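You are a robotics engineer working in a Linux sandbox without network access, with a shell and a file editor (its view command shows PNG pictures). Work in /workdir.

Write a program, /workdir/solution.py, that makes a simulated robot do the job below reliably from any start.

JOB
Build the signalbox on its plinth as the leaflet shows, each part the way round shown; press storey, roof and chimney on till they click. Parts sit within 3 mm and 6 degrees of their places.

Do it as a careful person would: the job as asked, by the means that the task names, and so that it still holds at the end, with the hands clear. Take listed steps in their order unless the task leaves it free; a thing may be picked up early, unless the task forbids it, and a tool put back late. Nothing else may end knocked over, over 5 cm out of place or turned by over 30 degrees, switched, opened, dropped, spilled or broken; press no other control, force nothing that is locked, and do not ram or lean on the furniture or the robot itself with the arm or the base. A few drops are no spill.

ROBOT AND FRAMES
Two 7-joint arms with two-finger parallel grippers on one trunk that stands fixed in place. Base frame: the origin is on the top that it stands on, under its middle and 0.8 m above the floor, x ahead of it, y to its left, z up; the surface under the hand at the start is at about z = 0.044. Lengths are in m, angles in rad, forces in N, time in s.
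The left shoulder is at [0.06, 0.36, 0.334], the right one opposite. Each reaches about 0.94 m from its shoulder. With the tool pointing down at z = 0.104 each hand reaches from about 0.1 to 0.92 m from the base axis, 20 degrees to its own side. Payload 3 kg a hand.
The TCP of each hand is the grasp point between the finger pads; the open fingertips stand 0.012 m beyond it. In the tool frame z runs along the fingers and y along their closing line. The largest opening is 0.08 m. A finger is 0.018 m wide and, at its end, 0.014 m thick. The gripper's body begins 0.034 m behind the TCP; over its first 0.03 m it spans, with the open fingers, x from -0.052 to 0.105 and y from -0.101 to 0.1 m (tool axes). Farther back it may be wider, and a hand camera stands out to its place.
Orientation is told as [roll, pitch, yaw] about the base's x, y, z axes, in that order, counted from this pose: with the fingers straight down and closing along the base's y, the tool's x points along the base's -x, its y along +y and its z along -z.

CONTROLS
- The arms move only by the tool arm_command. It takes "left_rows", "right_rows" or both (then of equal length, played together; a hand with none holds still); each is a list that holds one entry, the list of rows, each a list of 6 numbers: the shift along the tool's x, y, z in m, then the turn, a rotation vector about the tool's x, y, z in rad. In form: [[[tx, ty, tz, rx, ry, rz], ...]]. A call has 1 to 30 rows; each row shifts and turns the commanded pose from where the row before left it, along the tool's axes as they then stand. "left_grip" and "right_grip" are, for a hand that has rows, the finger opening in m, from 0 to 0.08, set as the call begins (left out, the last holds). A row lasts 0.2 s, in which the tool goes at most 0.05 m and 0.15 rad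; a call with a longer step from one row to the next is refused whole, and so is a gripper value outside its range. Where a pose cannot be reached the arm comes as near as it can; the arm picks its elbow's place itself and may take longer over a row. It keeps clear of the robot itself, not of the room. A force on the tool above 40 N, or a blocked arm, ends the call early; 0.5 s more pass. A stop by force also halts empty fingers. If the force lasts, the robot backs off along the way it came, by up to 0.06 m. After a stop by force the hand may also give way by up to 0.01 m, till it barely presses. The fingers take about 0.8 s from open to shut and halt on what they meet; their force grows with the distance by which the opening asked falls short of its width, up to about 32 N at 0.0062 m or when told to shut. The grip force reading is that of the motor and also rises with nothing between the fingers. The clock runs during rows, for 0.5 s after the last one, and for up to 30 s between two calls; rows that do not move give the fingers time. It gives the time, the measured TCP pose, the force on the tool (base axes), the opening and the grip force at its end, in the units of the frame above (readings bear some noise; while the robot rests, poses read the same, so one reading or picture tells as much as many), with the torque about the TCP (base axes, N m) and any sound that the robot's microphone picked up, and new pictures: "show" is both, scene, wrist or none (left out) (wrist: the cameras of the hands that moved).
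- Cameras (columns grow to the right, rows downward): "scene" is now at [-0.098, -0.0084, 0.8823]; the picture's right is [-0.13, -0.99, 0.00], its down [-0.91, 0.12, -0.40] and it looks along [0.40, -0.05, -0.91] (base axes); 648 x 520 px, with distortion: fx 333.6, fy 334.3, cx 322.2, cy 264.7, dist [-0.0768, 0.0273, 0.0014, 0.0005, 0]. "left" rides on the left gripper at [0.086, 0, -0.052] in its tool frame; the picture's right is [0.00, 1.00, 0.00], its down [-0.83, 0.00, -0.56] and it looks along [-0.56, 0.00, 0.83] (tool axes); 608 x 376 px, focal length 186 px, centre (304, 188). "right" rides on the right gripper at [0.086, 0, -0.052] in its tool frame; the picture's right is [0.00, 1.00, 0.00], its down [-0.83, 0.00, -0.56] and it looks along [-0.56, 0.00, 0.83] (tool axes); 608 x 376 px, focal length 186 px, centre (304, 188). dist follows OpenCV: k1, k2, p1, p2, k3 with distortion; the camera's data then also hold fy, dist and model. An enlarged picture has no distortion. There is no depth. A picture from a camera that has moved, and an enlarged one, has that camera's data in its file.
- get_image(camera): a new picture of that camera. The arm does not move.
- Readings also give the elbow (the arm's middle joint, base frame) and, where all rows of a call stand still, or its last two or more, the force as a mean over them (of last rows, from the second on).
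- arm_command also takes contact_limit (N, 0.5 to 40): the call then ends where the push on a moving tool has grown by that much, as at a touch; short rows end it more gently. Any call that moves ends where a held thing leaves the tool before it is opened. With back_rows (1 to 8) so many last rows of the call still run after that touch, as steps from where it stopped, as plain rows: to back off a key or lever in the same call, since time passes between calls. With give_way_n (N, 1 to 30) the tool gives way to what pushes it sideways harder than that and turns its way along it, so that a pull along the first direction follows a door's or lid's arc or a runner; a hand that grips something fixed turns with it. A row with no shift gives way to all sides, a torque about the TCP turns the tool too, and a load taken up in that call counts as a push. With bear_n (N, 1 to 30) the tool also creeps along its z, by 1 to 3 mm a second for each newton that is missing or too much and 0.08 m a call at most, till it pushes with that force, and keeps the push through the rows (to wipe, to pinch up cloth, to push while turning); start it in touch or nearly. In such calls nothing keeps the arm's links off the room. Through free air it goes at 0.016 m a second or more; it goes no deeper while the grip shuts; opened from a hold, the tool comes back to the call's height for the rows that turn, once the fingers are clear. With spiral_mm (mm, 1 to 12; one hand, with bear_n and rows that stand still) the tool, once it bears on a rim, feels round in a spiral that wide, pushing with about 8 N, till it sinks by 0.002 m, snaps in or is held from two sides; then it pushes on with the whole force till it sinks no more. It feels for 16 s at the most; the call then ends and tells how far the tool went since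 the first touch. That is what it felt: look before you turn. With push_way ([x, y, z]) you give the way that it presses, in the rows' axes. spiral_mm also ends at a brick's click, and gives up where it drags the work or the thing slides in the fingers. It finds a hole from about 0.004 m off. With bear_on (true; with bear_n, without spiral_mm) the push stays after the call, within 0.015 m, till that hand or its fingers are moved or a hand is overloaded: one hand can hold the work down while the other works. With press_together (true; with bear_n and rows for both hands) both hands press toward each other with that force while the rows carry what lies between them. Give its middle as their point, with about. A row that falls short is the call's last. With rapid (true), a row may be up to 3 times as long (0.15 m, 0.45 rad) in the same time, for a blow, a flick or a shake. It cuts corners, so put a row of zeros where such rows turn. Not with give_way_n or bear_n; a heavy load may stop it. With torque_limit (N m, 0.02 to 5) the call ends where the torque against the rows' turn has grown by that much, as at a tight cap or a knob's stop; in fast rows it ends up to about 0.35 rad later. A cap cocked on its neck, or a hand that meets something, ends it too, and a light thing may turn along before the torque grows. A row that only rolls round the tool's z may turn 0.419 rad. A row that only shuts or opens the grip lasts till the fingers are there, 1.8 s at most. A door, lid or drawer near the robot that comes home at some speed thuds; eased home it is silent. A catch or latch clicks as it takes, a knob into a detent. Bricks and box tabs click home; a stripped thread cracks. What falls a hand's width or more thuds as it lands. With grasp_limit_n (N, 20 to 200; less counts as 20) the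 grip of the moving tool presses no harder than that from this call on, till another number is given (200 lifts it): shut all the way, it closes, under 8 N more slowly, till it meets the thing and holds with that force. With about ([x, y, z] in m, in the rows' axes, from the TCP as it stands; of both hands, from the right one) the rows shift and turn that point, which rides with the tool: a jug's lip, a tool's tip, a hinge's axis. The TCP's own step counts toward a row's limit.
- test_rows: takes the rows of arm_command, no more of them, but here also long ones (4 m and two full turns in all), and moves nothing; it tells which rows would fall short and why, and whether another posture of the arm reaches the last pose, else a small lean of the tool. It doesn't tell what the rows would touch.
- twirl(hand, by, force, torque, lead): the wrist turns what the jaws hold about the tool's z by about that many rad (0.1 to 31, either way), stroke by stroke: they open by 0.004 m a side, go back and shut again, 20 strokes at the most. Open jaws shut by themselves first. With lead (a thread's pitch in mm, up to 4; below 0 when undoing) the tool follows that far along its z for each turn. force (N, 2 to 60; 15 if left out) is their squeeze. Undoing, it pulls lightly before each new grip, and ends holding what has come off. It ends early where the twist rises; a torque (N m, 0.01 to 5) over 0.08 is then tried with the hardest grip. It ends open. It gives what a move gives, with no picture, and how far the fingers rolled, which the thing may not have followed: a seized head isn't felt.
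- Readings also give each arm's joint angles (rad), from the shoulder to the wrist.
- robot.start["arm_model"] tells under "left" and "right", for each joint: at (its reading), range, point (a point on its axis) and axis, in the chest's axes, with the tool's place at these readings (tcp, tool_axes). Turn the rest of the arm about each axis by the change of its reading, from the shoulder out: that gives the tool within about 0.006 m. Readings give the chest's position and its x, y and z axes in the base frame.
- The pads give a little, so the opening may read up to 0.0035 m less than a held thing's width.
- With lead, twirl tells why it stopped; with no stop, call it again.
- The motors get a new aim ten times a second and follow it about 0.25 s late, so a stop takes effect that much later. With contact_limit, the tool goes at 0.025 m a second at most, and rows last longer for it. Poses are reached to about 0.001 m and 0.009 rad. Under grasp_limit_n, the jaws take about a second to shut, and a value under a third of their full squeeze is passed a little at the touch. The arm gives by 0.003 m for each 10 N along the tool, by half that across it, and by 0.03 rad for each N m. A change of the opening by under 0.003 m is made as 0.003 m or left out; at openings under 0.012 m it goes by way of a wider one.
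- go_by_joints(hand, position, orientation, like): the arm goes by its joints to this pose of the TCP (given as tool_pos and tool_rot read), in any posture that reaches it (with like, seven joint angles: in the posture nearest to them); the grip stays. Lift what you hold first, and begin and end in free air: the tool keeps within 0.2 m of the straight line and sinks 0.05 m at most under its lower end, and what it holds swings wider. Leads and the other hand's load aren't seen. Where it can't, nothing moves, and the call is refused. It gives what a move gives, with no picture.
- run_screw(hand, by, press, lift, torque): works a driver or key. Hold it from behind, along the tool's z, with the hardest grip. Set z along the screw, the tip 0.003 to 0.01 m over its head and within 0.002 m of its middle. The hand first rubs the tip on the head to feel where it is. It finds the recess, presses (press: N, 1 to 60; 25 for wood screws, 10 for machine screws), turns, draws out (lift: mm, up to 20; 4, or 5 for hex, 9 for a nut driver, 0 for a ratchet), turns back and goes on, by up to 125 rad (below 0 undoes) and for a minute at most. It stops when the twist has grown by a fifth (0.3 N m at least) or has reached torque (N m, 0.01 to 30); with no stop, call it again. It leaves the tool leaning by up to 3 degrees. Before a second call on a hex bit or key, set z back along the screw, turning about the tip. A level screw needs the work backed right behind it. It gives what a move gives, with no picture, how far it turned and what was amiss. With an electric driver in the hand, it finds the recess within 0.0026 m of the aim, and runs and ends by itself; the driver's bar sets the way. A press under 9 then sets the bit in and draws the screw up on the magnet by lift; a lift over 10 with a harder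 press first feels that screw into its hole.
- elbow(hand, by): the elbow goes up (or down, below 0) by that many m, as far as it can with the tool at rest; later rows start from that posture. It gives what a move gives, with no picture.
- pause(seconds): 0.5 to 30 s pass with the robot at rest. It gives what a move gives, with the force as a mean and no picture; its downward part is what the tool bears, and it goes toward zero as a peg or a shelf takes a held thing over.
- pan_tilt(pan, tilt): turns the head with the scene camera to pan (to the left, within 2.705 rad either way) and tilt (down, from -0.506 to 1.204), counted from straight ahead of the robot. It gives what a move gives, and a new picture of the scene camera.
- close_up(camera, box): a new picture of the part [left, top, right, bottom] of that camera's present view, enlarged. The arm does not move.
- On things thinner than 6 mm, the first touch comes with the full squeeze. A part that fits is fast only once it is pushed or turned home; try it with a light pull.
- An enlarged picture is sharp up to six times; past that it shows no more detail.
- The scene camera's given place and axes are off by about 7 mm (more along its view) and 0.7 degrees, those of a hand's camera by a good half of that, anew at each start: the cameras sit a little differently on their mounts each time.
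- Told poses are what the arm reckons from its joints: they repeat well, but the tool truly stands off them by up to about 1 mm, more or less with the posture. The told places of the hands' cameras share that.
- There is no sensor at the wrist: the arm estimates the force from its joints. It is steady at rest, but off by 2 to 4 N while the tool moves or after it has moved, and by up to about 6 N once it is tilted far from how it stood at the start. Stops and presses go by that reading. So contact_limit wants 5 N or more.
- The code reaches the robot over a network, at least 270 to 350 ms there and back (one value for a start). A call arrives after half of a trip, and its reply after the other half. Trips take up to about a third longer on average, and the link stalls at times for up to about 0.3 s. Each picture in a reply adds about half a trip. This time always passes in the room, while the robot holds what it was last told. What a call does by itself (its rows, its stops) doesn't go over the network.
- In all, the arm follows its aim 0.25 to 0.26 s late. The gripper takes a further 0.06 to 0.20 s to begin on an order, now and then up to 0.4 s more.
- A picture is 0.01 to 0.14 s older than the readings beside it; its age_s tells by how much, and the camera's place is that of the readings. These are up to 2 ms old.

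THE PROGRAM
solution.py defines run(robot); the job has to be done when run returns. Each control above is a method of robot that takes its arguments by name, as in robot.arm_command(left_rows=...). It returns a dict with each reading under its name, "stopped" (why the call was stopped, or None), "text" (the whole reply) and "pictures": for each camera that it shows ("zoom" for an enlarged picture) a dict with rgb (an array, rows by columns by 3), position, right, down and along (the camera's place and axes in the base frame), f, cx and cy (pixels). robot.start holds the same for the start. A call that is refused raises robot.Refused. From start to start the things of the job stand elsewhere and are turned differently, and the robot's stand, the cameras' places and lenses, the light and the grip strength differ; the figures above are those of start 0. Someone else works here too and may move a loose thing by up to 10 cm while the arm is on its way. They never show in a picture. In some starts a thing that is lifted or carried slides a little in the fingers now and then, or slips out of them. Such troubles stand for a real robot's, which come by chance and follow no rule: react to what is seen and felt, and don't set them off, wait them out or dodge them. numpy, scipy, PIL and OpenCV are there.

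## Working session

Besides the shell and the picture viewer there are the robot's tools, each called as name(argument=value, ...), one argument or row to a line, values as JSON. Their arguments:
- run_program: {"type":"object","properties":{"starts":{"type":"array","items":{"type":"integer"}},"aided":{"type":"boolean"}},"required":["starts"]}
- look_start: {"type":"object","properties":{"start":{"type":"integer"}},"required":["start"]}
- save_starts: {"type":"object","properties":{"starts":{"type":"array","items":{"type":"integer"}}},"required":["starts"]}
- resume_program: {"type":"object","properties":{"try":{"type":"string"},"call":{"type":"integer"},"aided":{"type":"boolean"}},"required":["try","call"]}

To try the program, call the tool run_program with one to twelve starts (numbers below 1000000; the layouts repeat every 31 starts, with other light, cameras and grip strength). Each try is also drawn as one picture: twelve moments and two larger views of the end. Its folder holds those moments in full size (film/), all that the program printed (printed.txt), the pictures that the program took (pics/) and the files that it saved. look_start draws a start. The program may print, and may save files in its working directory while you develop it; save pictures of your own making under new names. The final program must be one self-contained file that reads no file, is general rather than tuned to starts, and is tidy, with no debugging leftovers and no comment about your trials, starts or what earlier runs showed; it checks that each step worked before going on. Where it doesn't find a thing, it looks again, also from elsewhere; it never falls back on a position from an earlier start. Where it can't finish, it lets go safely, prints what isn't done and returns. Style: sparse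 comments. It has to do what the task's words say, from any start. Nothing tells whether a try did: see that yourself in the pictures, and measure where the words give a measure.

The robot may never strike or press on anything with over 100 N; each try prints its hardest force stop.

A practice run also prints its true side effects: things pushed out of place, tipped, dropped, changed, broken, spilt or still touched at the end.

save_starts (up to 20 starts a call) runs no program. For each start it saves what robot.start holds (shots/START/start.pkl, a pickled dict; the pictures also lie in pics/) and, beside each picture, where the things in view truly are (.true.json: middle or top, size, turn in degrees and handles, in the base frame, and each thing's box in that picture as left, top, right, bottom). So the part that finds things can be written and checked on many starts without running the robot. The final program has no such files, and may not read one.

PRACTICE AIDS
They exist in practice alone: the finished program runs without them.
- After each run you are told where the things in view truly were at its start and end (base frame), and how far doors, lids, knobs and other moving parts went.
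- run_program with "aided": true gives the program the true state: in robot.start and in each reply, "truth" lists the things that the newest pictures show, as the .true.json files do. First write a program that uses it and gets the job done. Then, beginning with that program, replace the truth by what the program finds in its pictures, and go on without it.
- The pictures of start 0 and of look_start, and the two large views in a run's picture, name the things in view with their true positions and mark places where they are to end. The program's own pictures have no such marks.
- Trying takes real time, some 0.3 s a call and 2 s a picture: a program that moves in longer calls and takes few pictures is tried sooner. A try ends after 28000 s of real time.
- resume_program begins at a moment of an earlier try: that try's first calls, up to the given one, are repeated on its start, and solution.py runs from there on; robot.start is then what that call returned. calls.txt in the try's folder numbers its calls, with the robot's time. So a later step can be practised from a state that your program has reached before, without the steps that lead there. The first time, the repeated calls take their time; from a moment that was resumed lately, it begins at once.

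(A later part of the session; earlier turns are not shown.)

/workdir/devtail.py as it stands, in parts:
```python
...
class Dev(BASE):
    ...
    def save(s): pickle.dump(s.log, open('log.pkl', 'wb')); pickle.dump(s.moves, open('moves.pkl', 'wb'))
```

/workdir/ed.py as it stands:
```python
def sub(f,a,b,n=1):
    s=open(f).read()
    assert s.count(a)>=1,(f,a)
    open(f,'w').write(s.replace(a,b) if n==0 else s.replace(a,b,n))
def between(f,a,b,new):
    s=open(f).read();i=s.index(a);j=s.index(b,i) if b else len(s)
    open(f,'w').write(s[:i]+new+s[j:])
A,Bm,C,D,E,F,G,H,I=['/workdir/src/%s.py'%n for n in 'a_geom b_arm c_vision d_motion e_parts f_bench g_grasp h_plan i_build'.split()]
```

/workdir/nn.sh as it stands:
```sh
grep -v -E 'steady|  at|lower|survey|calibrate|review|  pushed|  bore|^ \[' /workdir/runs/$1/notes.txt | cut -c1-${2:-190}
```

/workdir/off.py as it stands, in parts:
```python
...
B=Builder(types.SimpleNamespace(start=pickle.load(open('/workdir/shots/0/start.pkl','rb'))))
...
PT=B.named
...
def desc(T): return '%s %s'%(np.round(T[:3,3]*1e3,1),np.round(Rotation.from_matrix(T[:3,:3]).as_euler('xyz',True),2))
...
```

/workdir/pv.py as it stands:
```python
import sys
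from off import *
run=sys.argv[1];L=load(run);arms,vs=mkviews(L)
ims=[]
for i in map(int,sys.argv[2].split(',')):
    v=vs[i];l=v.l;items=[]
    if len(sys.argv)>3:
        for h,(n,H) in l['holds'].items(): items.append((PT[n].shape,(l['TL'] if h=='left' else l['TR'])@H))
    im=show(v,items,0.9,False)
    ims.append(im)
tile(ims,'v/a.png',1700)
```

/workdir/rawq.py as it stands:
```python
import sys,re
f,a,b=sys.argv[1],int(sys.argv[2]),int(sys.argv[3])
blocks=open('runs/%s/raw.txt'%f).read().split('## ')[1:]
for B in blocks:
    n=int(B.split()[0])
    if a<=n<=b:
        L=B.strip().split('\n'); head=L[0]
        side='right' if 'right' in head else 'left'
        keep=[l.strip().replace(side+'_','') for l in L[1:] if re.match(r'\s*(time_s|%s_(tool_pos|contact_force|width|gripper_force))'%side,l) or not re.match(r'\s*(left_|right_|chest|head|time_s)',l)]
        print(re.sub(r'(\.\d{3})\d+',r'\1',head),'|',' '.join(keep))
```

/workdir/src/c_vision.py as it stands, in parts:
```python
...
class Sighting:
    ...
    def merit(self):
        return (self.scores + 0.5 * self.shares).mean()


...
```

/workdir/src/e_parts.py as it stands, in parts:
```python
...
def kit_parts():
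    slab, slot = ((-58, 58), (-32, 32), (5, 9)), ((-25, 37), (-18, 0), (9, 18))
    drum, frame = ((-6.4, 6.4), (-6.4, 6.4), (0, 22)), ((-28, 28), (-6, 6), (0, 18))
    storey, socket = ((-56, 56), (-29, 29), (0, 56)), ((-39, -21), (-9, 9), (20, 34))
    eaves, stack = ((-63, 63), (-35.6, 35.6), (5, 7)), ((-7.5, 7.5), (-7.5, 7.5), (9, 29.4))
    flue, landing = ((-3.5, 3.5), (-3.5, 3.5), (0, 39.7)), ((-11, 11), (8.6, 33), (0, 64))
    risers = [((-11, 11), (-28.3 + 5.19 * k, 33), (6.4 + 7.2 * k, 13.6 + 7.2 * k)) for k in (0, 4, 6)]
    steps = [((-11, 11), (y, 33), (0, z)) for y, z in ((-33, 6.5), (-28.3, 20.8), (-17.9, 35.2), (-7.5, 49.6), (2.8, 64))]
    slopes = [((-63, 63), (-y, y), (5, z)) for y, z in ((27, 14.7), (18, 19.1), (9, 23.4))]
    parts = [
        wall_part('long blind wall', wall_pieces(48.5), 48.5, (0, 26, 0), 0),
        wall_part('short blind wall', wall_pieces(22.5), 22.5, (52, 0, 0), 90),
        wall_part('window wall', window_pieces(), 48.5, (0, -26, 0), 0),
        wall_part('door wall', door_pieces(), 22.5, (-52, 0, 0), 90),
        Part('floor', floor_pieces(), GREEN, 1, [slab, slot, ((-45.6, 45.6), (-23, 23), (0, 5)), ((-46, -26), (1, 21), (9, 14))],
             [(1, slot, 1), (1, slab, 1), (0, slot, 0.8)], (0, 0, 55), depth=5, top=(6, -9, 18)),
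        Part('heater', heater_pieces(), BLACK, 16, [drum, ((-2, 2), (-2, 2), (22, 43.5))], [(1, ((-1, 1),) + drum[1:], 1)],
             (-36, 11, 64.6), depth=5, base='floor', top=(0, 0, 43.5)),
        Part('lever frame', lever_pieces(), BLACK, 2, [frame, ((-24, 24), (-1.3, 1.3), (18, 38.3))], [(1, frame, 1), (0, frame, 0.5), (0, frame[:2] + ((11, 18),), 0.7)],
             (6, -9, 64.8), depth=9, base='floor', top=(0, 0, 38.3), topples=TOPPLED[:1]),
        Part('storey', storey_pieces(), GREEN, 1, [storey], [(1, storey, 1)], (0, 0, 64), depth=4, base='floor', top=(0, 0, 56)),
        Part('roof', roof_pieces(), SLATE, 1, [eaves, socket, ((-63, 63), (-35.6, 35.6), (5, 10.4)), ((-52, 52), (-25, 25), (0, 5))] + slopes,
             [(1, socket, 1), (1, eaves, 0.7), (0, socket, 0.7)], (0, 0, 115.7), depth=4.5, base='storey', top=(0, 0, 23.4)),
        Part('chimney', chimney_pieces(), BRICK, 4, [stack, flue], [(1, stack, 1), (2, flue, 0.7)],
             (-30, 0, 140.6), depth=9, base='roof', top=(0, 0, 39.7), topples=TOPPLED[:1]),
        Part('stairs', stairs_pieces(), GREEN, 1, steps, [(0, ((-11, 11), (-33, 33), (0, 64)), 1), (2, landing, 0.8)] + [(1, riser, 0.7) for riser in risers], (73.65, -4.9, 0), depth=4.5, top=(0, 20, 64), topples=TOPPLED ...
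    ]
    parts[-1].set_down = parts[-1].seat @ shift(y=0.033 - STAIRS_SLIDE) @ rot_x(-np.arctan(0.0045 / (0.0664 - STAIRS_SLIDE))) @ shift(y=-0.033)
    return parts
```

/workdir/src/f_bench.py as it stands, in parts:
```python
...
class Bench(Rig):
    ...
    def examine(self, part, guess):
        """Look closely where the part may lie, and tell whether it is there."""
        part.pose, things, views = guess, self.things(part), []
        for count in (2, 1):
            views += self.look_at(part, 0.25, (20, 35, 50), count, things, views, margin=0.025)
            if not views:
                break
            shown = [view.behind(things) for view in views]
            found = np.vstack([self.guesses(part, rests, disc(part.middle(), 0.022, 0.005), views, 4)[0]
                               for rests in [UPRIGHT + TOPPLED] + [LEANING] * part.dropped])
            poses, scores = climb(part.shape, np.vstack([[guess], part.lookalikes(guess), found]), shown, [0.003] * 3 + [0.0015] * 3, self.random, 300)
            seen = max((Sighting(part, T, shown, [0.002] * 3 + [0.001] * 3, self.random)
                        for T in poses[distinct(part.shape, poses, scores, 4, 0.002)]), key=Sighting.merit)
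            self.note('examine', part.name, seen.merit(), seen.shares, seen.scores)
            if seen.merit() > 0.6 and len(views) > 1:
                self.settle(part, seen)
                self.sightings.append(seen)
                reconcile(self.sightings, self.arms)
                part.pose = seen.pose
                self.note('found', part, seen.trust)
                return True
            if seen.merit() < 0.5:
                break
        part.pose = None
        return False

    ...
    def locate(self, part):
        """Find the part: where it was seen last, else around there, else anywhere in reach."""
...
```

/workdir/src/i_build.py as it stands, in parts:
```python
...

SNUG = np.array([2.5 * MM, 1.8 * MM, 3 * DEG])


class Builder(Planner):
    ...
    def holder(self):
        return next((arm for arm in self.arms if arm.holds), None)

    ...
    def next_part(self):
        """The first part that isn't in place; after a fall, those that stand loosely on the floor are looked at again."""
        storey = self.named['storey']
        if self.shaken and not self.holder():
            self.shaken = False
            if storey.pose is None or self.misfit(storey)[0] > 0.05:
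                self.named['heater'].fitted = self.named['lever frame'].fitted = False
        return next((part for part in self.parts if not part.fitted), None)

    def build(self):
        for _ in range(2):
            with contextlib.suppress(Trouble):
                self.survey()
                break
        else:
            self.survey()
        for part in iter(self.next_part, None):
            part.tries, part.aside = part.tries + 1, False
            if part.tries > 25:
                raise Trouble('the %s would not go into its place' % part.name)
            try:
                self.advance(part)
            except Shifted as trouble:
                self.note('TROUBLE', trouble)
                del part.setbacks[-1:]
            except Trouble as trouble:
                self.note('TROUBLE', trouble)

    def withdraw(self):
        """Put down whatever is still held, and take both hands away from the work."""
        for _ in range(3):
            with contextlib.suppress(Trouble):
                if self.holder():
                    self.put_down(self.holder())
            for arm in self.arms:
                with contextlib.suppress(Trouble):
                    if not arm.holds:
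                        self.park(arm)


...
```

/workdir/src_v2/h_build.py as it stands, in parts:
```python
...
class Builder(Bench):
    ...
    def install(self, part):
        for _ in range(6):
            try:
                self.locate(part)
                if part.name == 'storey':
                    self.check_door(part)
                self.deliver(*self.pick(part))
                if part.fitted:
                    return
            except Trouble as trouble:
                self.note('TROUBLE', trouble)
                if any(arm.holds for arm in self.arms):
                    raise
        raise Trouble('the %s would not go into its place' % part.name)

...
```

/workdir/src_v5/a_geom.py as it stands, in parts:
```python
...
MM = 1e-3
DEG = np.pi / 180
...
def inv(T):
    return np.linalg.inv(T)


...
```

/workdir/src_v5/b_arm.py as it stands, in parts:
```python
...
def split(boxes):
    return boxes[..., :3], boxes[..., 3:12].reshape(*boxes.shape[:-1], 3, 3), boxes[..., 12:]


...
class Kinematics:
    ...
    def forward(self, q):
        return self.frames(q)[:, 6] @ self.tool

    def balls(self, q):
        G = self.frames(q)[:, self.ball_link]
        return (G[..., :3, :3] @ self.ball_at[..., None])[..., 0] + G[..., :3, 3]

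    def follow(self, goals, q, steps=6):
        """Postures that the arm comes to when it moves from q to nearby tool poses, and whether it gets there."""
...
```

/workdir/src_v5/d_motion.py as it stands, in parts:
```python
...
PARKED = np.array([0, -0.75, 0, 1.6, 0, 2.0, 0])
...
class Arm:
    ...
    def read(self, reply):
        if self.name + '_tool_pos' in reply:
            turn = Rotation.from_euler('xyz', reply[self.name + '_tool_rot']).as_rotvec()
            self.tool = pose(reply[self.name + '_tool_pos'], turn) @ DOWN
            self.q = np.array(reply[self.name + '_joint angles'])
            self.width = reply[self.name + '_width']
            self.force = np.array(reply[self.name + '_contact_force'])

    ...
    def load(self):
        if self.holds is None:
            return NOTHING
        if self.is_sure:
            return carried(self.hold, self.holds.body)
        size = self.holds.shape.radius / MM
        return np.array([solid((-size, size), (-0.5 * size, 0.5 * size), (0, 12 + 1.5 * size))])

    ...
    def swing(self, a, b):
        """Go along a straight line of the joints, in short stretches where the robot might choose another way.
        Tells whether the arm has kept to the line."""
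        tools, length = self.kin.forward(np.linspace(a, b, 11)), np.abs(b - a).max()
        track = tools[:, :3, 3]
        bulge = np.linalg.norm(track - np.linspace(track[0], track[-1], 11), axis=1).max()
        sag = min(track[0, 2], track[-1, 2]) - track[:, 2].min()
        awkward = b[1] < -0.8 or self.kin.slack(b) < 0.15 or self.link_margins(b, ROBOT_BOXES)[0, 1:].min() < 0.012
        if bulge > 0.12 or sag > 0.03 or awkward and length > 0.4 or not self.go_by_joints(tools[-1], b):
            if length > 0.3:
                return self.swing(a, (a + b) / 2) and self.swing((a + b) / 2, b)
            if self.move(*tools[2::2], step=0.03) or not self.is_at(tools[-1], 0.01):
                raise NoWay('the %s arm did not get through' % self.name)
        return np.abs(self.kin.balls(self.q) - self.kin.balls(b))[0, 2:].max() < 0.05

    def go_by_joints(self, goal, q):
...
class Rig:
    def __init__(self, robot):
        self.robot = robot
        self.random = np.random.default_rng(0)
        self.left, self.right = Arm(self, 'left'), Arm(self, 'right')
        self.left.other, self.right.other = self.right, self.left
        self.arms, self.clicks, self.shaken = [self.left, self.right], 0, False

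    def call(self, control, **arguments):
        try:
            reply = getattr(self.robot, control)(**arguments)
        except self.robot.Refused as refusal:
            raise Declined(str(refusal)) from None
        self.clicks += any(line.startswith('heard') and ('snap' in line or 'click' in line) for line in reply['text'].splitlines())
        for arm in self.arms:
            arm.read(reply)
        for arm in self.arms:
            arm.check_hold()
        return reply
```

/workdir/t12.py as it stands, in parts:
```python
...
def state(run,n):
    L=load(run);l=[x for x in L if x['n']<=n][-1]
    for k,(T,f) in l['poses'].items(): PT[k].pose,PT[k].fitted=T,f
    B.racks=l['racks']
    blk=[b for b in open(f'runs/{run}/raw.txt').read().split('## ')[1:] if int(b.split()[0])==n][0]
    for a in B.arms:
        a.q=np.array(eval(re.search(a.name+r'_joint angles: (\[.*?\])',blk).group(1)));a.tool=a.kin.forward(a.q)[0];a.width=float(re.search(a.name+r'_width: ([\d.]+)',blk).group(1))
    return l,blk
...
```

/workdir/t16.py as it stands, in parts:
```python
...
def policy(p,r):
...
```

```bash
cd /workdir; cat > t25.py <<'E'
from off import *
np.set_printoptions(precision=2,suppress=True,linewidth=220)
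D=np.load('gbj.npy');F=np.load('gbjF.npy');ok=~np.isnan(F[:,0]);np_=F[:,8]>0.01
for lo,hi in zip([0,.1,.15,.2,.25,.3,.35,.4,.5,.6,.7],[.1,.15,.2,.25,.3,.35,.4,.5,.6,.7,1]):
    m=np_&(F[:,1]>=lo)&(F[:,1]<hi);print(lo,m.sum(),'q2<-.6',(m&(F[:,3]<-.6)).sum(),'q2<-.8',(m&(F[:,3]<-.8)).sum(),'refused',(m&~ok).sum())
for lo in np.arange(-1.7,0,.1):
    m=ok&np_&(F[:,3]>=lo)&(F[:,3]<lo+.1)
    if m.any(): print('%.1f'%lo,m.sum(),np.quantile(F[m,0],[.5,.9,.99,1])*1e3)
print('strays vs min-norm continuation')
for r,f in zip(D,F):
    if f[0]>0.085 and not r[-1]:
        a=B.left if r[0] else B.right;q=r[1:8]
        for T in a.kin.forward(np.linspace(r[1:8],r[8:15],8)): q=a.kin.follow(T[None],q)[0][0]
        print('%.2f'%f[0],'got-like',r[15:22]-r[8:15],'follow-like',q-r[8:15])
E
python3 t25.py
```

```text
0 722 q2<-.6 3 q2<-.8 2 refused 46
0.1 647 q2<-.6 9 q2<-.8 6 refused 12
0.15 1501 q2<-.6 119 q2<-.8 94 refused 26
0.2 929 q2<-.6 85 q2<-.8 47 refused 9
0.25 704 q2<-.6 163 q2<-.8 112 refused 47
0.3 1233 q2<-.6 399 q2<-.8 231 refused 29
0.35 1279 q2<-.6 815 q2<-.8 548 refused 11
0.4 602 q2<-.6 328 q2<-.8 248 refused 18
0.5 619 q2<-.6 262 q2<-.8 157 refused 1
0.6 774 q2<-.6 673 q2<-.8 616 refused 238
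0.7 200 q2<-.6 189 q2<-.8 116 refused 16
-1.7 3 [167.22 326.67 362.55 366.54]
-1.6 3 [ 78.79 126.62 137.38 138.57]
-1.5 9 [ 31.09 118.93 122.48 122.88]
-1.4 33 [  6.67  33.32 152.38 186.7 ]
-1.3 151 [  4.72  16.2   81.64 277.81]
-1.2 205 [  5.05  24.67 101.59 132.45]
-1.1 454 [  2.42  21.57 111.88 116.21]
-1.0 386 [ 4.62 17.23 76.31 96.02]
-0.9 632 [  3.24  11.12  28.82 170.78]
-0.8 504 [  3.88  10.82  90.48 314.51]
-0.7 341 [  2.93  11.3   22.77 268.77]
-0.6 430 [ 3.12 10.13 19.56 28.32]
-0.5 416 [ 2.56  7.97 18.94 36.49]
-0.4 471 [ 2.7   7.32 17.71 20.23]
-0.3 589 [ 2.28  6.07 11.43 23.44]
-0.2 584 [ 2.06  4.92  9.94 23.95]
-0.1 435 [ 1.57  4.26  7.8  11.5 ]
strays vs min-norm continuation
0.17 got-like [ 0.36  0.22 -0.29  0.03 -0.63 -0.11  0.46] follow-like [-0.07  0.    0.04 -0.01  0.1   0.05 -0.08]
0.11 got-like [-0.43  0.08  0.13 -0.04  0.23  0.24 -0.18] follow-like [-0.34  0.07  0.1  -0.03  0.19  0.19 -0.15]
0.12 got-like [ 0.43  0.04 -0.11 -0.04 -0.24  0.23  0.2 ] follow-like [ 0.2   0.02 -0.05 -0.02 -0.12  0.1   0.1 ]
0.12 got-like [ 0.33  0.16 -0.12  0.02 -0.34 -0.08  0.3 ] follow-like [-0.03 -0.02  0.01 -0.    0.03  0.01 -0.03]
0.14 got-like [-0.41  0.12  0.06 -0.02  0.16  0.38 -0.08] follow-like [-0.08  0.03  0.01 -0.01  0.04  0.08 -0.02]
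0.09 got-like [-0.25  0.1   0.09 -0.01  0.1   0.26 -0.02] follow-like [-0.06  0.03  0.02 -0.    0.03  0.06 -0.01]
0.30 got-like [-1.56 -0.08  0.5  -0.08  0.85  0.81 -0.36] follow-like [-0.1   0.01  0.04 -0.01  0.06  0.04 -0.04]
0.13 got-like [-0.43  0.24  0.04 -0.    0.28  0.39 -0.01] follow-like [-0.01  0.01 -0.   -0.    0.01  0.01 -0.  ]
0.10 got-like [-0.32  0.18  0.08  0.03  0.09  0.26  0.14] follow-like [-0.29  0.17  0.07  0.03  0.09  0.24  0.12]
0.12 got-like [-0.36  0.19  0.15  0.05  0.01  0.26  0.26] follow-like [-0.32  0.18  0.13  0.05  0.01  0.23  0.23]
0.10 got-like [-0.32  0.19  0.08  0.03  0.1   0.28  0.13] follow-like [-0.21  0.13  0.04  0.02  0.06  0.19  0.09]
0.20 got-like [-1.03 -0.04  0.36 -0.06  0.56  0.49 -0.27] follow-like [-0.09  0.01  0.03 -0.01  0.05  0.03 -0.03]
0.27 got-like [-1.26 -0.17  0.64 -0.34 -0.73 -0.79  1.37] follow-like [ 0.05 -0.   -0.03  0.   -0.01  0.03 -0.01]
0.31 got-like [-1.49 -0.21  0.34 -0.09  0.87  0.83 -0.4 ] follow-like [-0.03  0.    0.01 -0.    0.02  0.01 -0.01]
0.19 got-like [ 0.53  0.34 -0.21 -0.06 -0.25  0.36  0.34] follow-like [-0.03 -0.02  0.01  0.    0.02 -0.02 -0.02]
0.19 got-like [-0.97 -0.05  0.37 -0.07  0.49  0.44 -0.3 ] follow-like [ 0.14 -0.01 -0.06  0.01 -0.08 -0.05  0.06]
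0.10 got-like [-0.28  0.22  0.08  0.01  0.26 -0.04 -0.22] follow-like [-0.04  0.04  0.01  0.    0.04 -0.01 -0.04]
0.11 got-like [-0.32  0.26  0.06  0.02  0.3  -0.07 -0.26] follow-like [-0.04  0.04  0.    0.    0.04 -0.02 -0.04]
0.11 got-like [-0.32  0.26  0.06  0.02  0.3  -0.07 -0.26] follow-like [-0.04  0.04  0.    0.    0.04 -0.02 -0.04]
0.11 got-like [-0.32  0.26  0.06  0.01  0.31 -0.06 -0.26] follow-like [-0.04  0.04  0.    0.    0.04 -0.02 -0.04]
0.11 got-like [-0.32  0.26  0.06  0.02  0.3  -0.07 -0.26] follow-like [-0.04  0.04  0.    0.    0.05 -0.02 -0.04]
0.09 got-like [-0.43 -0.02  0.23 -0.03  0.24  0.23 -0.12] follow-like [ 0.08 -0.   -0.05  0.01 -0.05 -0.04  0.03]
0.12 got-like [ 0.32  0.15 -0.12  0.02 -0.33 -0.07  0.3 ] follow-like [-0.02 -0.01  0.01 -0.    0.02  0.01 -0.02]
0.09 got-like [-0.44 -0.01  0.16 -0.03  0.26  0.2  -0.15] follow-like [ 0.05 -0.   -0.02  0.   -0.03 -0.02  0.02]
```

```bash
cd /workdir; cat > t26.py <<'E'
from off import *
np.set_printoptions(precision=2,suppress=True,linewidth=220)
D=np.load('gbj.npy');F=np.load('gbjF.npy');ok=~np.isnan(F[:,0]);np_=F[:,8]>0.01
m=np.flatnonzero(~ok&(F[:,1]>.5))
seen=[]
for i in m:
    r=D[i]
    k=[j for j,(x,_) in enumerate(seen) if np.abs(x[8:15]-r[8:15]).max()<.25 and x[0]==r[0]]
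    if k: seen[k[0]][1]+=1
    else: seen.append([r,1])
for r,n in seen:
    a=B.left if r[0] else B.right;b=a.kin.balls(r[8:15])[0]
    print(n,'LR'[1-int(r[0])],r[8:15],'len %.1f'%np.abs(r[8:15]-r[1:8]).max(),a.kin.forward(r[8:15])[0][:3,3],'el',(b[5]+b[6])/2,'other',np.abs(r[22:29]-PARKED).max().round(1))
E
python3 t26.py
```

```text
146 R [ 0.   -1.05  0.    2.05  0.    2.1   0.  ] len 1.2 [ 0.2  -0.36  0.64] el [-0.17 -0.36  0.56] other 1.1
89 L [ 0.   -1.05  0.    2.05  0.    2.1   0.  ] len 2.4 [0.2  0.36 0.64] el [-0.17  0.36  0.56] other 0.5
2 R [ 0.93 -1.01 -0.51  2.41  1.41  0.85  0.59] len 1.4 [ 0.4  -0.2   0.72] el [-0.04 -0.57  0.56] other 3.0
2 R [ 0.16 -1.12  0.29  2.45 -1.27  0.79 -1.61] len 1.6 [ 0.36 -0.24  0.74] el [-0.19 -0.38  0.54] other 2.7
1 R [ 0.95  0.1  -1.24  1.86 -1.8   1.12  0.06] len 1.5 [ 0.65 -0.66  0.59] el [ 0.16 -0.36  0.65] other 0.0
1 R [ 0.3  -0.59 -0.1   2.15 -1.1   0.78  0.84] len 1.2 [ 0.55 -0.35  0.69] el [-0.04 -0.4   0.64] other 1.4
1 R [ 0.64 -0.67 -0.11  2.12  1.08  0.99 -0.8 ] len 1.0 [ 0.38 -0.06  0.73] el [-0.04 -0.45  0.63] other 1.6
2 R [ 0.89 -0.76 -0.38  2.15  1.3   0.81 -0.42] len 1.3 [ 0.43 -0.14  0.78] el [-0.02 -0.51  0.62] other 2.2
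1 R [ 0.48 -0.73 -0.12  2.23  1.99  0.71 -0.39] len 1.2 [ 0.46 -0.17  0.78] el [-0.07 -0.44  0.62] other 1.6
1 R [-0.07 -0.75  0.06  2.02  1.62  1.29 -0.38] len 0.6 [ 0.38 -0.17  0.86] el [-0.1  -0.34  0.62] other 1.6
1 L [ 0.38 -0.73  0.08  2.   -1.38  0.77 -0.96] len 1.4 [0.44 0.24 0.87] el [-0.08  0.41  0.63] other 1.9
1 L [ 0.41 -1.39 -0.1   2.99  1.81  1.39 -1.67] len 0.2 [0.2  0.13 0.6 ] el [-0.21  0.49  0.47] other 0.0
2 L [ 0.7  -0.8  -0.04  2.19  1.2   0.81 -0.37] len 1.2 [0.33 0.05 0.77] el [-0.07  0.47  0.61] other 2.1
1 R [ 0.61 -0.71 -0.21  2.21  1.26  0.97 -1.41] len 1.4 [ 0.42 -0.11  0.72] el [-0.05 -0.46  0.63] other 1.6
1 R [ 0.28 -0.72 -0.07  2.33  1.82  0.93 -1.91] len 1.0 [ 0.46 -0.17  0.72] el [-0.08 -0.41  0.63] other 1.6
1 R [-0.19 -0.75  0.1   2.09  1.47  1.43 -1.46] len 0.5 [ 0.4  -0.18  0.78] el [-0.09 -0.32  0.62] other 1.6
1 R [ 0.38 -0.75 -0.03  2.26  0.92  1.   -1.15] len 1.1 [ 0.41 -0.13  0.67] el [-0.08 -0.42  0.62] other 1.6
1 R [ 0.33 -0.8  -0.11  1.92  0.57  1.42 -0.65] len 0.6 [ 0.35 -0.21  0.77] el [-0.1  -0.42  0.61] other 1.4
```

```bash
cd /workdir; cp -r src src_v6; python3 - <<'E'
from ed import *
sub(D,'''        """Go along a straight line of the joints, in short stretches where the robot might choose another way.
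        Tells whether the arm has kept to the line."""''','''        """Go along a straight line of the joints: in short stretches where the robot might choose another way, and by rows
        where it might choose another posture. Tells whether the arm has kept to the line."""''')
sub(D,'''        if bulge > 0.12 or sag > 0.03 or awkward and length > 0.4 or not self.go_by_joints(tools[-1], b):''','''        leans_back = b[1] < (-0.6 if track[-1, 2] > 0.45 else -1.3) and not np.allclose(b, PARKED)
        if bulge > 0.12 or sag > 0.03 or awkward and length > 0.4 or leans_back or not self.go_by_joints(tools[-1], b):''')
sub(D,'''        for _ in range(3):
            start = self.way_out''','''        for _ in range(6):
            start = self.way_out''')
E
sh nn.sh 029_start216 150 | awk '/test drop storey/{f=1} f' | grep -v "hardest press" | head -70
```

```text
[461 1002s p116] TROUBLE test drop storey [0.35 0.14 0.2 ]
[461 1002s p116] ===== heater
[465 1015s p118] examine heater 0.77 [0.91 0.87] [0.33 0.31]
[465 1015s p118] found heater [442.5 114.7  88.7] [ -0.1  -0.4 105.2] off truth [ 0.6 -0.4  0.5] [0.94 0.93]
[483 1042s p120] misfit 0.87 424 [0.42 0.23 0.17] [0.86 0.87 0.85 0.78]
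[483 1042s p120] ===== lever frame
[493 1067s p122] examine lever frame 0.73 [0.97 0.86] [0.25 0.3 ]
[493 1067s p122] found lever frame [422.4  72.9  89.3] [  0.2  -0.  -90.2] off truth [ 0.4 -1.1  0.4] [0.95 0.84]
[497 1076s p124] misfit 0.91 985 [0.35 0.24 0.12] [0.84 0.84 0.84 0.5  0.45 0.44]
[497 1076s p124] ===== storey
[511 1103s p127] search storey [[0.3  0.12 0.04]
[525 1127s p129] examine storey 0.7 [0.87 0.86] [0.27 0.26]
[525 1127s p129] found storey [322.8 117.   43.2] [-90.1   0.   92.8] off truth [ 0.8 -0.2  0.1] [0.96 0.98]
[530 1136s p132] door 1 0.8 -1.0
[530 1136s p132] drag left 0.01 0.01 [0. 0. 1.] [-33.73 -94.14   0.  ] [294.9 129.1  88.2] [  7.9  18.4 -18.4]
[530 1136s p132] drag right 0.01 0.01 [0. 0. 1.] [-33.73 -94.14   0.  ] [294.8 115.7  84.2] [  0.    0.  -64.7]
[536 1182s p132] stop hand): the force on the tool changed by as much as was asked 
[546 1209s p134] examine storey 0.68 [0.85 0.9 ] [0.27 0.23]
[546 1209s p134] found storey [291.6  28.8  43. ] [ 89.9  -0.1 -87.3] off truth [ 0.6 -0.6  0. ] [0.93 0.95]
[556 1225s p139] drag left 0.01 0.01 [0. 0. 1.] [20.32 56.45  0.  ] [263.6  27.5  84.1] [  0.    0.  160.2]
[556 1225s p139] drag left 0.01 0.01 [ 0.05 -1.   -0.  ] [-2.83 59.93  0.  ] [278.2 -40.   33.9] [-14.4 -14.   94.5]
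[567 1284s p141] examine storey 0.7 [0.86 0.86] [0.28 0.26]
[567 1284s p141] found storey [286.9  89.4  42.9] [ 89.9  -0.1 -85.4] off truth [ 1.  -1.  -0.1] [0.96 0.96]
[570 1290s p143] door 1 -1.0 -1.0
[570 1290s p143] drag left 0.01 0.01 [0. 0. 1.] [  7.98 -99.68  -0.  ] [255.3  98.6  89. ] [-18.6  -7.5 163.3]
[570 1290s p143] drag right 0.01 0.01 [0. 0. 1.] [  7.98 -99.68  -0.  ] [259.   87.1  84. ] [ 0.   0.  72.1]
[570 1290s p143] drag right 0.01 0.01 [-0.08  1.    0.  ] [  7.98 -99.68  -0.  ] [242.1 154.1  33.8] [-14.4 -14.  -83.6]
[589 1363s p145] examine storey 0.67 [0.79 0.82] [0.26 0.28]
[589 1363s p145] found storey [297.8 -10.5  43.2] [ 90.    0.  -83.8] off truth [ 1.  -0.7  0.2] [0.96 0.97]
[600 1385s p148] door -1 0.83 -1.0
[600 1385s p148] drag left 0.01 0.01 [0. 0. 1.] [27.99 96.    0.  ] [270.  -13.6  84.2] [  0.    0.  -16.3]
[600 1385s p148] drag left 0.01 0.01 [ 0.11 -0.99  0.  ] [-6.53 59.64  0.  ] [278.  -86.9  33.4] [20.   0.   6.2]
[611 1437s p150] examine storey 0.7 [0.85 0.9 ] [0.3  0.24]
[611 1437s p150] found storey [290.8  48.7  42.8] [-90.    0.1  96.4] off truth [ 1.  -0.3 -0.2] [0.99 0.98]
[618 1448s p153] door 1 0.84 -1.0
[618 1448s p153] drag left 0.01 0.0 [0. 0. 1.] [8.75 4.84 0.  ] [263.   45.6  83.8] [ 0.   0.  73.9]
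[618 1448s p153] drag left 0.01 0.01 [-0.99 -0.11 -0.  ] [9.94 1.12 0.  ] [221.9  52.4  33.7] [ 14.4 -14.    4.6]
[629 1500s p155] examine storey 0.71 [0.85 0.9 ] [0.3  0.25]
[629 1500s p155] found storey [296.9  51.2  42.9] [-90.    0.1  99.3] off truth [ 0.3 -1.2 -0.1] [0.97 0.96]
[636 1512s p159] door -1 -1.0 -1.0
[636 1512s p159] drag left 0.01 0.0 [0. 0. 1.] [2.29 9.74 0.  ] [269.3  46.7  83.9] [ 0.   0.  76.8]
[636 1512s p159] drag left 0.01 0.0 [ 0.16 -0.99 -0.  ] [-1.61  9.87  0.  ] [281.2 -26.1  33. ] [20.   0.   9.3]
[636 1512s p159] drag right 0.01 0.01 [-0.16  0.99  0.  ] [ 1.61 -9.87 -0.  ] [247.  112.1  33.7] [ 14.4  14.  101.1]
[656 1580s p161] examine storey 0.7 [0.83 0.89] [0.29 0.25]
[656 1580s p161] found storey [298.6  40.7  42.9] [-90.1   0.1  99.4] off truth [ 1.  -0.8 -0.1] [0.99 0.99]
[659 1587s p163] door -1 -1.0 -1.0
[659 1587s p163] drag left 0.01 0.0 [0. 0. 1.] [-4.92 29.59  0.  ] [271.   36.1  83.9] [ 0.   0.  76.9]
[659 1587s p163] drag left 0.01 0.01 [ 0.16 -0.99 -0.  ] [-4.92 29.59  0.  ] [283.1 -36.7  33. ] [20.   0.   9.4]
[659 1587s p163] drag left 0.01 0.01 [-0.99 -0.16 -0.  ] [9.86 1.64 0.  ] [229.6  40.8  33.7] [ 14.4 -14.    7.7]
[670 1640s p165] examine storey 0.71 [0.84 0.91] [0.28 0.26]
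[670 1640s p165] found storey [304.5  43.2  42.8] [-90.    0.1 101.9] off truth [ 1.1 -0.5 -0.2] [0.98 0.98]
[675 1649s p168] door 1 0.39 -1.0
[675 1649s p168] drag left 0.01 0.0 [0. 0. 1.] [-16.97  24.74   0.  ] [277.1  37.4  83.8] [ 0.   0.  34.4]
[679 1686s p168] stop hand): the force on the tool changed by as much as was asked 
[685 1702s p170] examine storey 0.71 [0.84 0.92] [0.28 0.26]
[685 1702s p170] found storey [288.   66.4  43. ] [-90.   -0.1 102.1] off truth [ 0.6 -0.4 -0. ] [0.87 0.93]
[694 1715s p175] drag left 0.01 0.0 [0. 0. 1.] [ 8.39 -5.43 -0.  ] [260.6  60.5  84. ] [  0.    0.  169.6]
[694 1715s p175] drag left 0.01 0.01 [-0.98 -0.21 -0.  ] [9.78 2.09 0.  ] [219.   63.3  33.9] [ 14.4 -14.   10.3]
[705 1765s p177] examine storey 0.68 [0.82 0.87] [0.27 0.24]
[705 1765s p177] found storey [293.7  69.3  42.8] [-90.    0.1 104.8] off truth [ 0.6 -0.7 -0.2] [0.98 0.98]
[716 1782s p182] drag left 0.01 0.0 [0. 0. 1.] [ 6.06 -7.96 -0.  ] [266.6  62.2  83.8] [ 0.   0.  82.3]
[716 1782s p182] drag left 0.01 0.0 [ 0.26 -0.97 -0.  ] [-2.55  9.67  0.  ] [273.   -6.6  33.6] [ 14.4 -14.  103. ]
[730 1839s p184] examine storey 0.68 [0.86 0.86] [0.26 0.24]
[730 1839s p184] found storey [291.2  78.1  42.9] [-89.9  -0.  104.5] off truth [ 1.1 -0.8 -0.1] [0.94 0.94]
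[740 1854s p189] drag left 0.01 0.01 [0. 0. 1.] [-13.9  -99.03   0.  ] [264.1  71.1  84. ] [ 0.  0. -8.]
[740 1854s p189] drag right 0.01 0.01 [0. 0. 1.] [-13.9  -99.03   0.  ] [264.1  71.1  84. ] [ 0.  0. -8.]
[740 1854s p189] drag left 0.01 0.01 [-0.97 -0.25  0.  ] [9.68 2.51 0.  ] [222.4  72.1  33.8] [ 14.4 -14.   12.7]
```

```bash
cd /workdir; sh nn.sh 029_start214 150 | awk '/test drop lever/{f=1} f' | grep -v "hardest press" | head -48; sh nn.sh 029_start187 150 | awk '/test drop heater/{f=1} f' | grep -v "hardest press" | head -8
```

```text
[403 889s p104] TROUBLE test drop lever frame [0.4  0.04 0.14]
[403 889s p104] ===== heater
[407 899s p106] examine heater 0.72 [0.9  0.79] [0.36 0.23]
[407 899s p106] found heater [441.2 116.1  89.3] [  0.3   0.1 -90. ] off truth [0.1 0.  1.1] [0.91 0.02]
[411 906s p108] misfit 0.89 442 [0.29 0.12 0.52] [0.88 0.88 0.89 0.89]
[411 906s p108] ===== lever frame
[419 931s p111] search lever frame [[ 0.36  0.02  0.02]
[424 944s p113] examine lever frame 0.6 [0.89 0.83] [0.18 0.16]
[426 952s p114] examine lever frame 0.52 [0.88 0.83 0.63] [0.14 0.17 0.08]
[491 1072s p134] search lever frame [[ 0.52 -0.5   0.05]
[496 1094s p136] examine lever frame 0.4 [0.55 0.48] [0.15 0.13]
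[503 1109s p138] examine lever frame 0.29 [0.46 0.48] [0.01 0.1 ]
[513 1136s p143] search lever frame [[0.36 0.02 0.02]
[519 1157s p145] examine lever frame 0.6 [0.86 0.9 ] [0.15 0.17]
[519 1157s p145] found lever frame [375.   21.6  23.9] [ 93.3  -6.5 -81.3] off truth [ 0.1 -0.4 -0.2] [0.8  0.77]
[520 1157s p146] grasp right 0.01 way 0 merit 0.1 onward 0.2 seat [ 0.  14.3 21.4] [ 0. 75. 90.]
[520 1157s p146] grasp left 0.01 way 0 merit 0.21 onward 0.05 stage [ 0.  13.6 13.4] [ -0. -60. -90.]
[523 1199s p146] stop sed its limit at 54 N (the readings are from after the stop) 
[523 1199s p146] TROUBLE stopped (left hand): the force on the tool passed its limit at 54 N (the readings are from after the stop); the commanded pos
[529 1213s p148] examine lever frame 0.42 [0.35 0.93] [0.02 0.2 ]
[535 1233s p151] search lever frame [[ 0.36  0.03  0.02]
[539 1245s p153] examine lever frame 0.51 [0.66 0.86] [0.15 0.11]
[541 1253s p154] examine lever frame 0.47 [0.67 0.87 0.48] [0.15 0.15 0.1 ]
[612 1377s p174] search lever frame [[ 0.55  0.21  0.03]
[622 1406s p176] examine lever frame 0.29 [0.4  0.42] [0.11 0.07]
[636 1438s p178] examine lever frame 0.3 [0.49 0.41] [0.08 0.08]
[654 1482s p183] search lever frame [[ 0.52 -0.03  0.05]
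[659 1500s p185] examine lever frame 0.39 [0.59 0.57] [-0.   0.2]
[666 1512s p187] examine lever frame 0.34 [0.76 0.43] [0.02 0.07]
[732 1632s p207] search lever frame [[ 0.36  0.03  0.02]
[743 1666s p209] examine lever frame 0.5 [0.64 0.87] [0.08 0.16]
[752 1686s p211] examine lever frame 0.39 [0.57 0.49] [0.14 0.1 ]
[752 1686s p211] TROUBLE the lever frame is not to be found
[760 1708s p214] search lever frame [[ 0.53 -0.    0.02]
[765 1723s p216] examine lever frame 0.38 [0.43 0.49] [0.11 0.18]
[833 1846s p236] search lever frame [[ 0.36  0.03  0.02]
[844 1879s p238] examine lever frame 0.5 [0.65 0.88] [0.08 0.16]
[857 1903s p240] examine lever frame 0.39 [0.57 0.67] [0.04 0.14]
[873 1942s p245] search lever frame [[ 0.53 -0.01  0.05]
[878 1959s p247] examine lever frame 0.4 [0.46 0.73] [0.08 0.13]
[883 1973s p249] examine lever frame 0.33 [0.55 0.4 ] [0.06 0.13]
[953 2100s p269] search lever frame [[ 0.52 -0.5   0.05]
[958 2120s p271] examine lever frame 0.43 [0.4  0.67] [0.12 0.2 ]
[967 2138s p273] examine lever frame 0.21 [0.49 0.12] [ 0.11 -0.  ]
[967 2138s p273] TROUBLE the lever frame is not to be found
[979 2166s p276] search lever frame [[ 0.52 -0.01  0.05]
[985 2180s p278] examine lever frame 0.4 [0.52 0.48] [0.16 0.13]
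[1069 2319s p298] search lever frame [[ 0.52 -0.5   0.04]
[398 880s p95] TROUBLE test drop heater [0.43 0.04 0.16]
[408 902s p98] search heater [[ 0.51 -0.02  0.02]
[412 914s p100] examine heater 0.81 [0.94 0.93] [0.35 0.34]
[412 914s p100] found heater [513.2 -40.3  20.5] [  91.   -67.7 -162.5] off truth [1.4 2.3 0.4] [0.88 0.61]
[412 914s p100] TROUBLE the heater lies where no hand can take it
[418 958s p102] examine heater 0.79 [0.87 0.92] [0.36 0.32]
[418 958s p102] found heater [512.8 -40.8  21. ] [-91.1  30.1  17.6] off truth [1.  1.8 0.6] [0.85 0.64]
[418 958s p102] TROUBLE the heater lies where no hand can take it
```

```bash
cd /workdir; python3 pv.py 029_start187 98,99 300; cp v/a.png v/b.png; python3 pv.py 029_start214 111,112,113,143,144,151,152,208 250; python3 - <<'E'
from PIL import Image
a,b=Image.open('/workdir/v/a.png'),Image.open('/workdir/v/b.png')
o=Image.new('RGB',(max(a.width,b.width),a.height+b.height));o.paste(a,(0,0));o.paste(b,(0,a.height));o.save('/workdir/v/a.png')
E
python3 rawq.py 029_start214 520 525 | cut -c1-330
```

```text
521 arm_command {'left_rows': 1, 'left_grip': 0.066}  | time_s: 1191.9 tool_pos: [0.369, 0.1116, 0.1847] contact_force: [-0.9, 0.7, 0.1] width: 0.0664 gripper_force: 0.0 left joints allow a turn about the tool's z of: [3.142, -2.443]
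522 go_by_joints {'hand': 'left', 'position': [0.318, 0.021, 0.085]}  | time_s: 1197.2 tool_pos: [0.3187, 0.0214, 0.0864] contact_force: [-0.4, -0.1, -2.4] width: 0.0664 gripper_force: 0.0
523 go_by_joints {'hand': 'left', 'position': [0.346, 0.021, 0.057]}  | time_s: 1198.6 tool_pos: [0.3372, 0.0153, 0.0788] contact_force: [-2.9, -0.8, 6.7] width: 0.0664 gripper_force: 0.4 stops so far: 1, the hardest at 54 N stopped (left hand): the force on the tool passed its limit at 54 N (the readings are from after the stop
524 go_by_joints {'hand': 'left', 'position': [0.323, -0.011, 0.105]}  | time_s: 1200.5 tool_pos: [0.323, -0.0109, 0.1055] contact_force: [0.6, -0.5, -1.8] width: 0.0664 gripper_force: 0.0 stops so far: 1, the hardest at 54 N
525 go_by_joints {'hand': 'left', 'position': [0.311, -0.058, 0.182]}  | time_s: 1205.4 tool_pos: [0.3113, -0.0579, 0.1825] contact_force: [-1.0, -0.2, -1.6] width: 0.0664 gripper_force: 0.1 stops so far: 1, the hardest at 54 N
```

View /workdir/v/a.png

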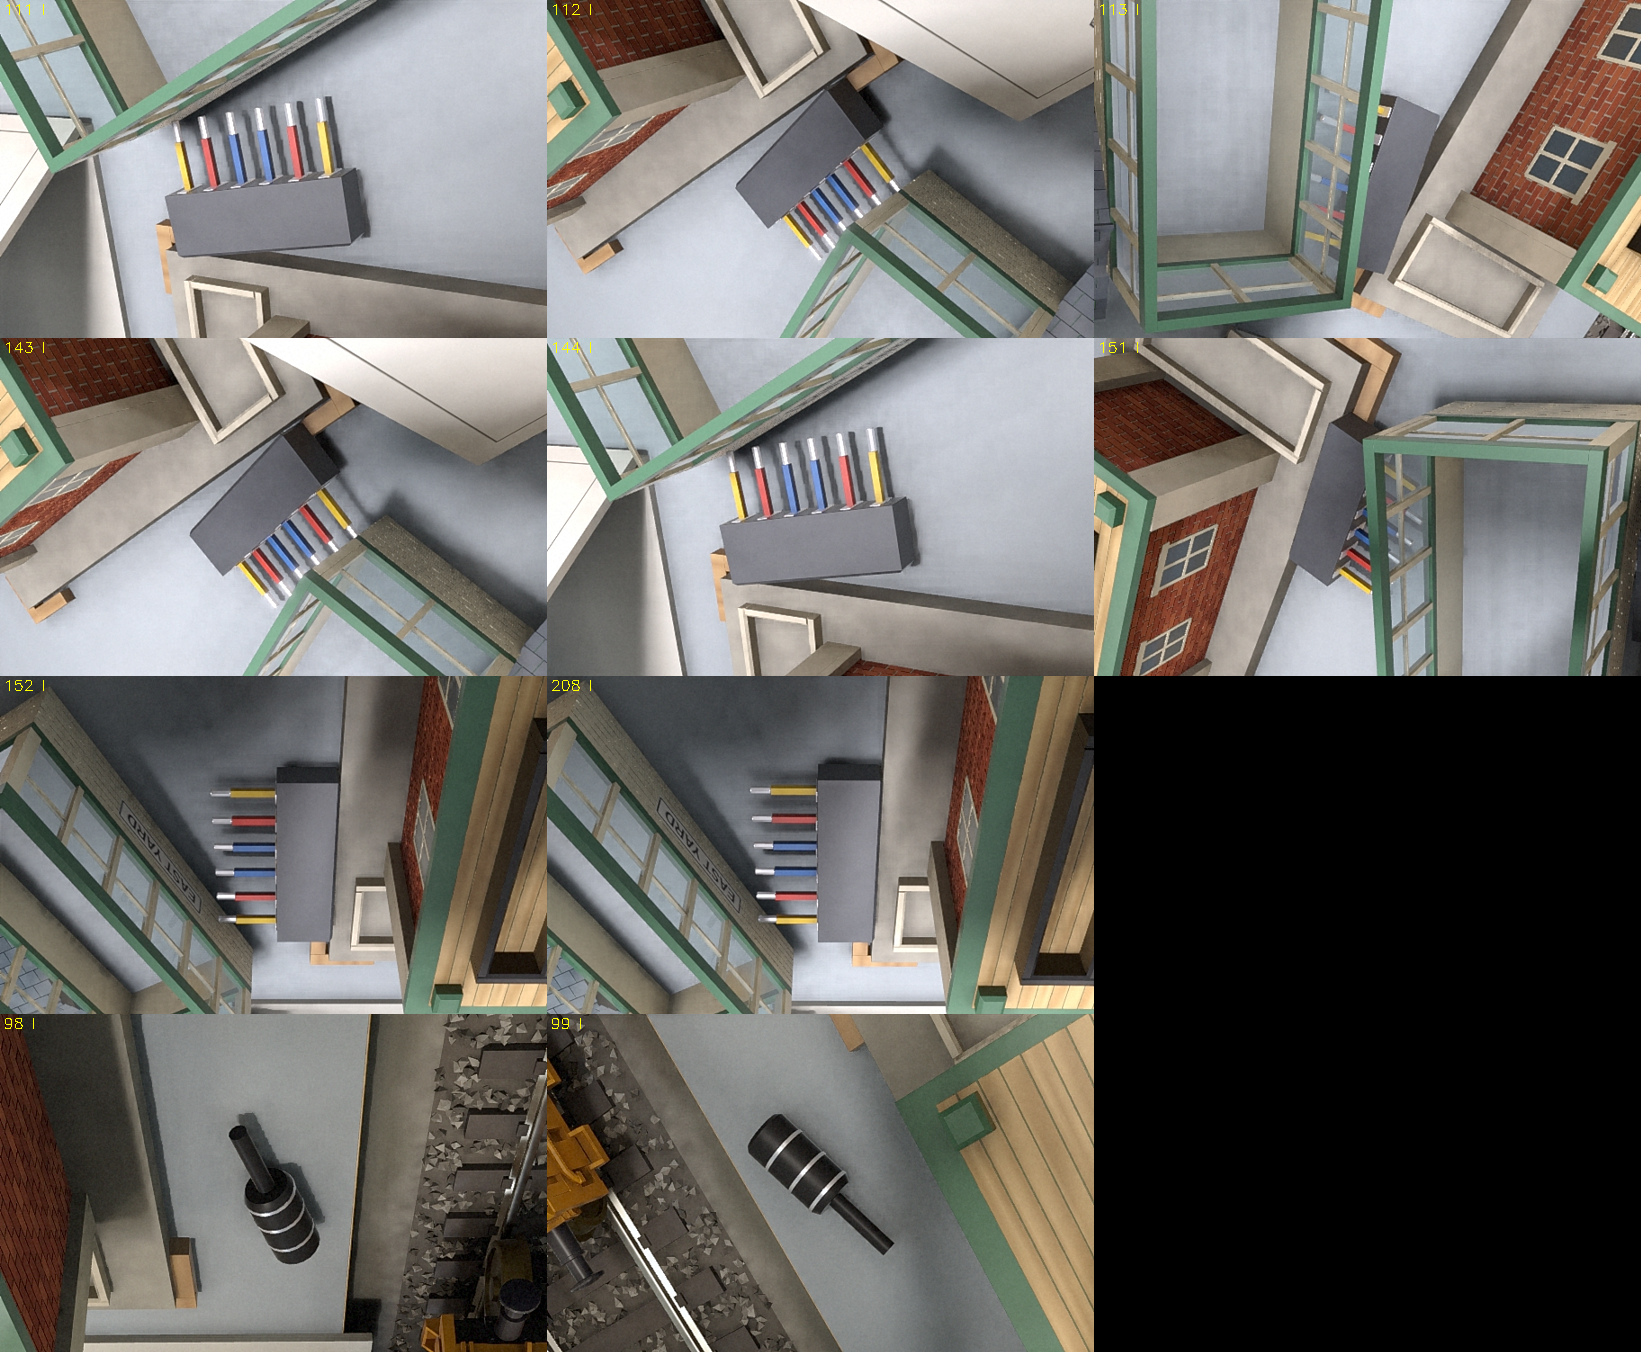

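```bash
cd /workdir; python3 - <<'E'
from ed import *
sub(E,'''[storey], [(1, storey, 1)], (0, 0, 64)''','''[storey], [(1, storey, 1)] + [(2, side, 0.7) for side in sides], (0, 0, 64)''')
sub(E,'''    eaves, stack =''','''    sides = [((-56, 56), ys, (0, 56)) for ys in ((26, 29), (-29, -26))]
    eaves, stack =''')
sub(E,'''[(1, ((-1, 1),) + drum[1:], 1)],''','''[(1, ((-1, 1),) + drum[1:], 1), (2, ((-2, 2), (-2, 2), (0, 43.5)), 0.7)],''')
sub(F,'''            if seen.merit() > 0.6 and len(views) > 1:''','''            if seen.merit() > (0.5 if np.median(seen.shares) > 0.8 else 0.6) and len(views) > 1:''')
sub(F,'''            if seen.merit() < 0.5:
                break''','''            if seen.merit() < 0.48:
                break''')
sub(I,'''        """The first part that isn't in place; after a fall, those that stand loosely on the floor are looked at again."""
        storey = self.named['storey']
        if self.shaken and not self.holder():
            self.shaken = False
''','''        """The first part that isn't in place. After a fall, what fell is sought, and what stands loosely on the floor is checked again."""
        storey = self.named['storey']
        if self.shaken and not self.holder():
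            self.shaken = False
            for part in self.parts:
                if part.pose is None:
                    with contextlib.suppress(Trouble):
                        self.locate(part)
''')
sub(I,'''            if part.tries > 25:''','''            if part.tries > 25 or self.clock > TIME_ALLOWED:''')
sub(I,'''SNUG = np.array([2.5 * MM, 1.8 * MM, 3 * DEG])
''','''SNUG = np.array([2.5 * MM, 1.8 * MM, 3 * DEG])
TIME_ALLOWED = 4000
''')
sub(D,'''self.arms, self.clicks, self.shaken = [self.left, self.right], 0, False''','''self.arms, self.clock, self.clicks, self.shaken = [self.left, self.right], 0.0, 0, False''')
sub(D,'''        self.clicks += any(''','''        self.clock = reply.get('time_s', self.clock)
        self.clicks += any(''')
E
cat off.py | head -30; cat > t27.py <<'E'
from t12 import *
import t16,sys
for run,n,name in (('029_start187',412,'heater'),('029_start216',530,'storey'),('029_start216',611,'storey')):
    l,blk=state(run,[int(b.split()[0]) for b in open(f'runs/{run}/raw.txt').read().split('## ')[1:] if int(b.split()[0])>=n][0])
    L=[x for x in load(run) if x['n']>n and x['poses'][name][0] is not None][0]
    p=PT[name];p.pose=L['poses'][name][0];p.dropped=True;B.note=lambda *w:print(*[desc(x) if getattr(x,'shape',0)==(4,4) else x for x in w])
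    print(name,desc(inv(B.plinth.pose)@p.pose),t16.policy(p,np.random.default_rng(0)))
E
python3 t27.py
```

```text
from dev import *
import time,types
exec(open('/workdir/src/d_motion.py').read());exec(open('/workdir/src/f_bench.py').read());exec(open('/workdir/src/g_grasp.py').read());exec(open('/workdir/src/h_plan.py').read());exec(open('/workdir/src/i_build.py').read())
class FakeArm:
    def __init__(s,**k): s.__dict__.update(k)
def mkviews(L,final=True):
    arms={n:FakeArm(name=n,mount_error=np.eye(4),white=np.ones(3,np.float32)) for n in('left','right')}
    vs=[]
    for i,l in enumerate(L):
        a=arms[l['cam']];a.mount_error=l['mount'];a.white=l['white']
        v=View(l['pic'],a,l['hands']);v.tag=l['tag'];v.id=i;v.l=l;vs.append(v)
    return arms,vs
def show(v,items,scale=1.5,crop=True,gain=1.3):
    o=types.SimpleNamespace(rgb=v.rgb,T=v.camera,proj=lambda P:v.project(P)[0])
    im=draw(o,items,scale,crop,gain).copy()
    if im.size: cv2.putText(im,'%d %s'%(v.id,v.arm.name[0]),(3,14),0,0.5,(0,255,255))
    return im
rng=np.random.default_rng(0)
import glob
RUNS=[os.path.basename(r) for r in sorted(glob.glob('/workdir/runs/012_*'))]
B=Builder(types.SimpleNamespace(start=pickle.load(open('/workdir/shots/0/start.pkl','rb'))))
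for a in B.arms: a.q=PARKED;a.tool=a.kin.forward(PARKED)[0]
PT=B.named
NAMES={'plinth': 'stone plinth', 'floor': 'plank floor', 'heater': 'black model heater', 'storey': 'glazed storey', 'roof': 'slate roof', 'chimney': 'brick chimney', 'stairs': 'green staircase'}
def desc(T): return '%s %s'%(np.round(T[:3,3]*1e3,1),np.round(Rotation.from_matrix(T[:3,:3]).as_euler('xyz',True),2))
def tr(L,n): return L[-1]['truth'].get(NAMES.get(n,n))
def prep(run):
    L=load(run);arms,vs=mkviews(L);cal=pickle.load(open('/workdir/cal.pkl','rb'))
    B.plinth.pose=L[-1]['poses']['plinth'][0]
    if run in cal:
heater [71.1 83.6 -3.8] [ 90.96 -67.67 -72.67] ['FAIL']
grasp left 0.13347759041888738 way 0 merit 0.43236021210542236 onward 0.31153981373414324 meeting [ 17.4 -32.4  28. ] [90.  0.  6.]
grasp left 0.13032168923600038 way 0 merit 0.4420860885062625 onward 0.31153981373414324 meeting [ 17.2 -28.7  28. ] [90.  0. 15.]
storey [  54.2 -139.6   19.2] [ -90.13    0.02 -177.18] ['ok 0.1303']
grasp left 0.13346027896764695 way 0 merit 0.43236021210542236 onward 0.31153981373414324 meeting [ 17.4 -32.4  28. ] [90.  0.  6.]
storey [  31.  -138.8   18.8] [ -90.01    0.07 -173.55] ['ok 0.1335']
```

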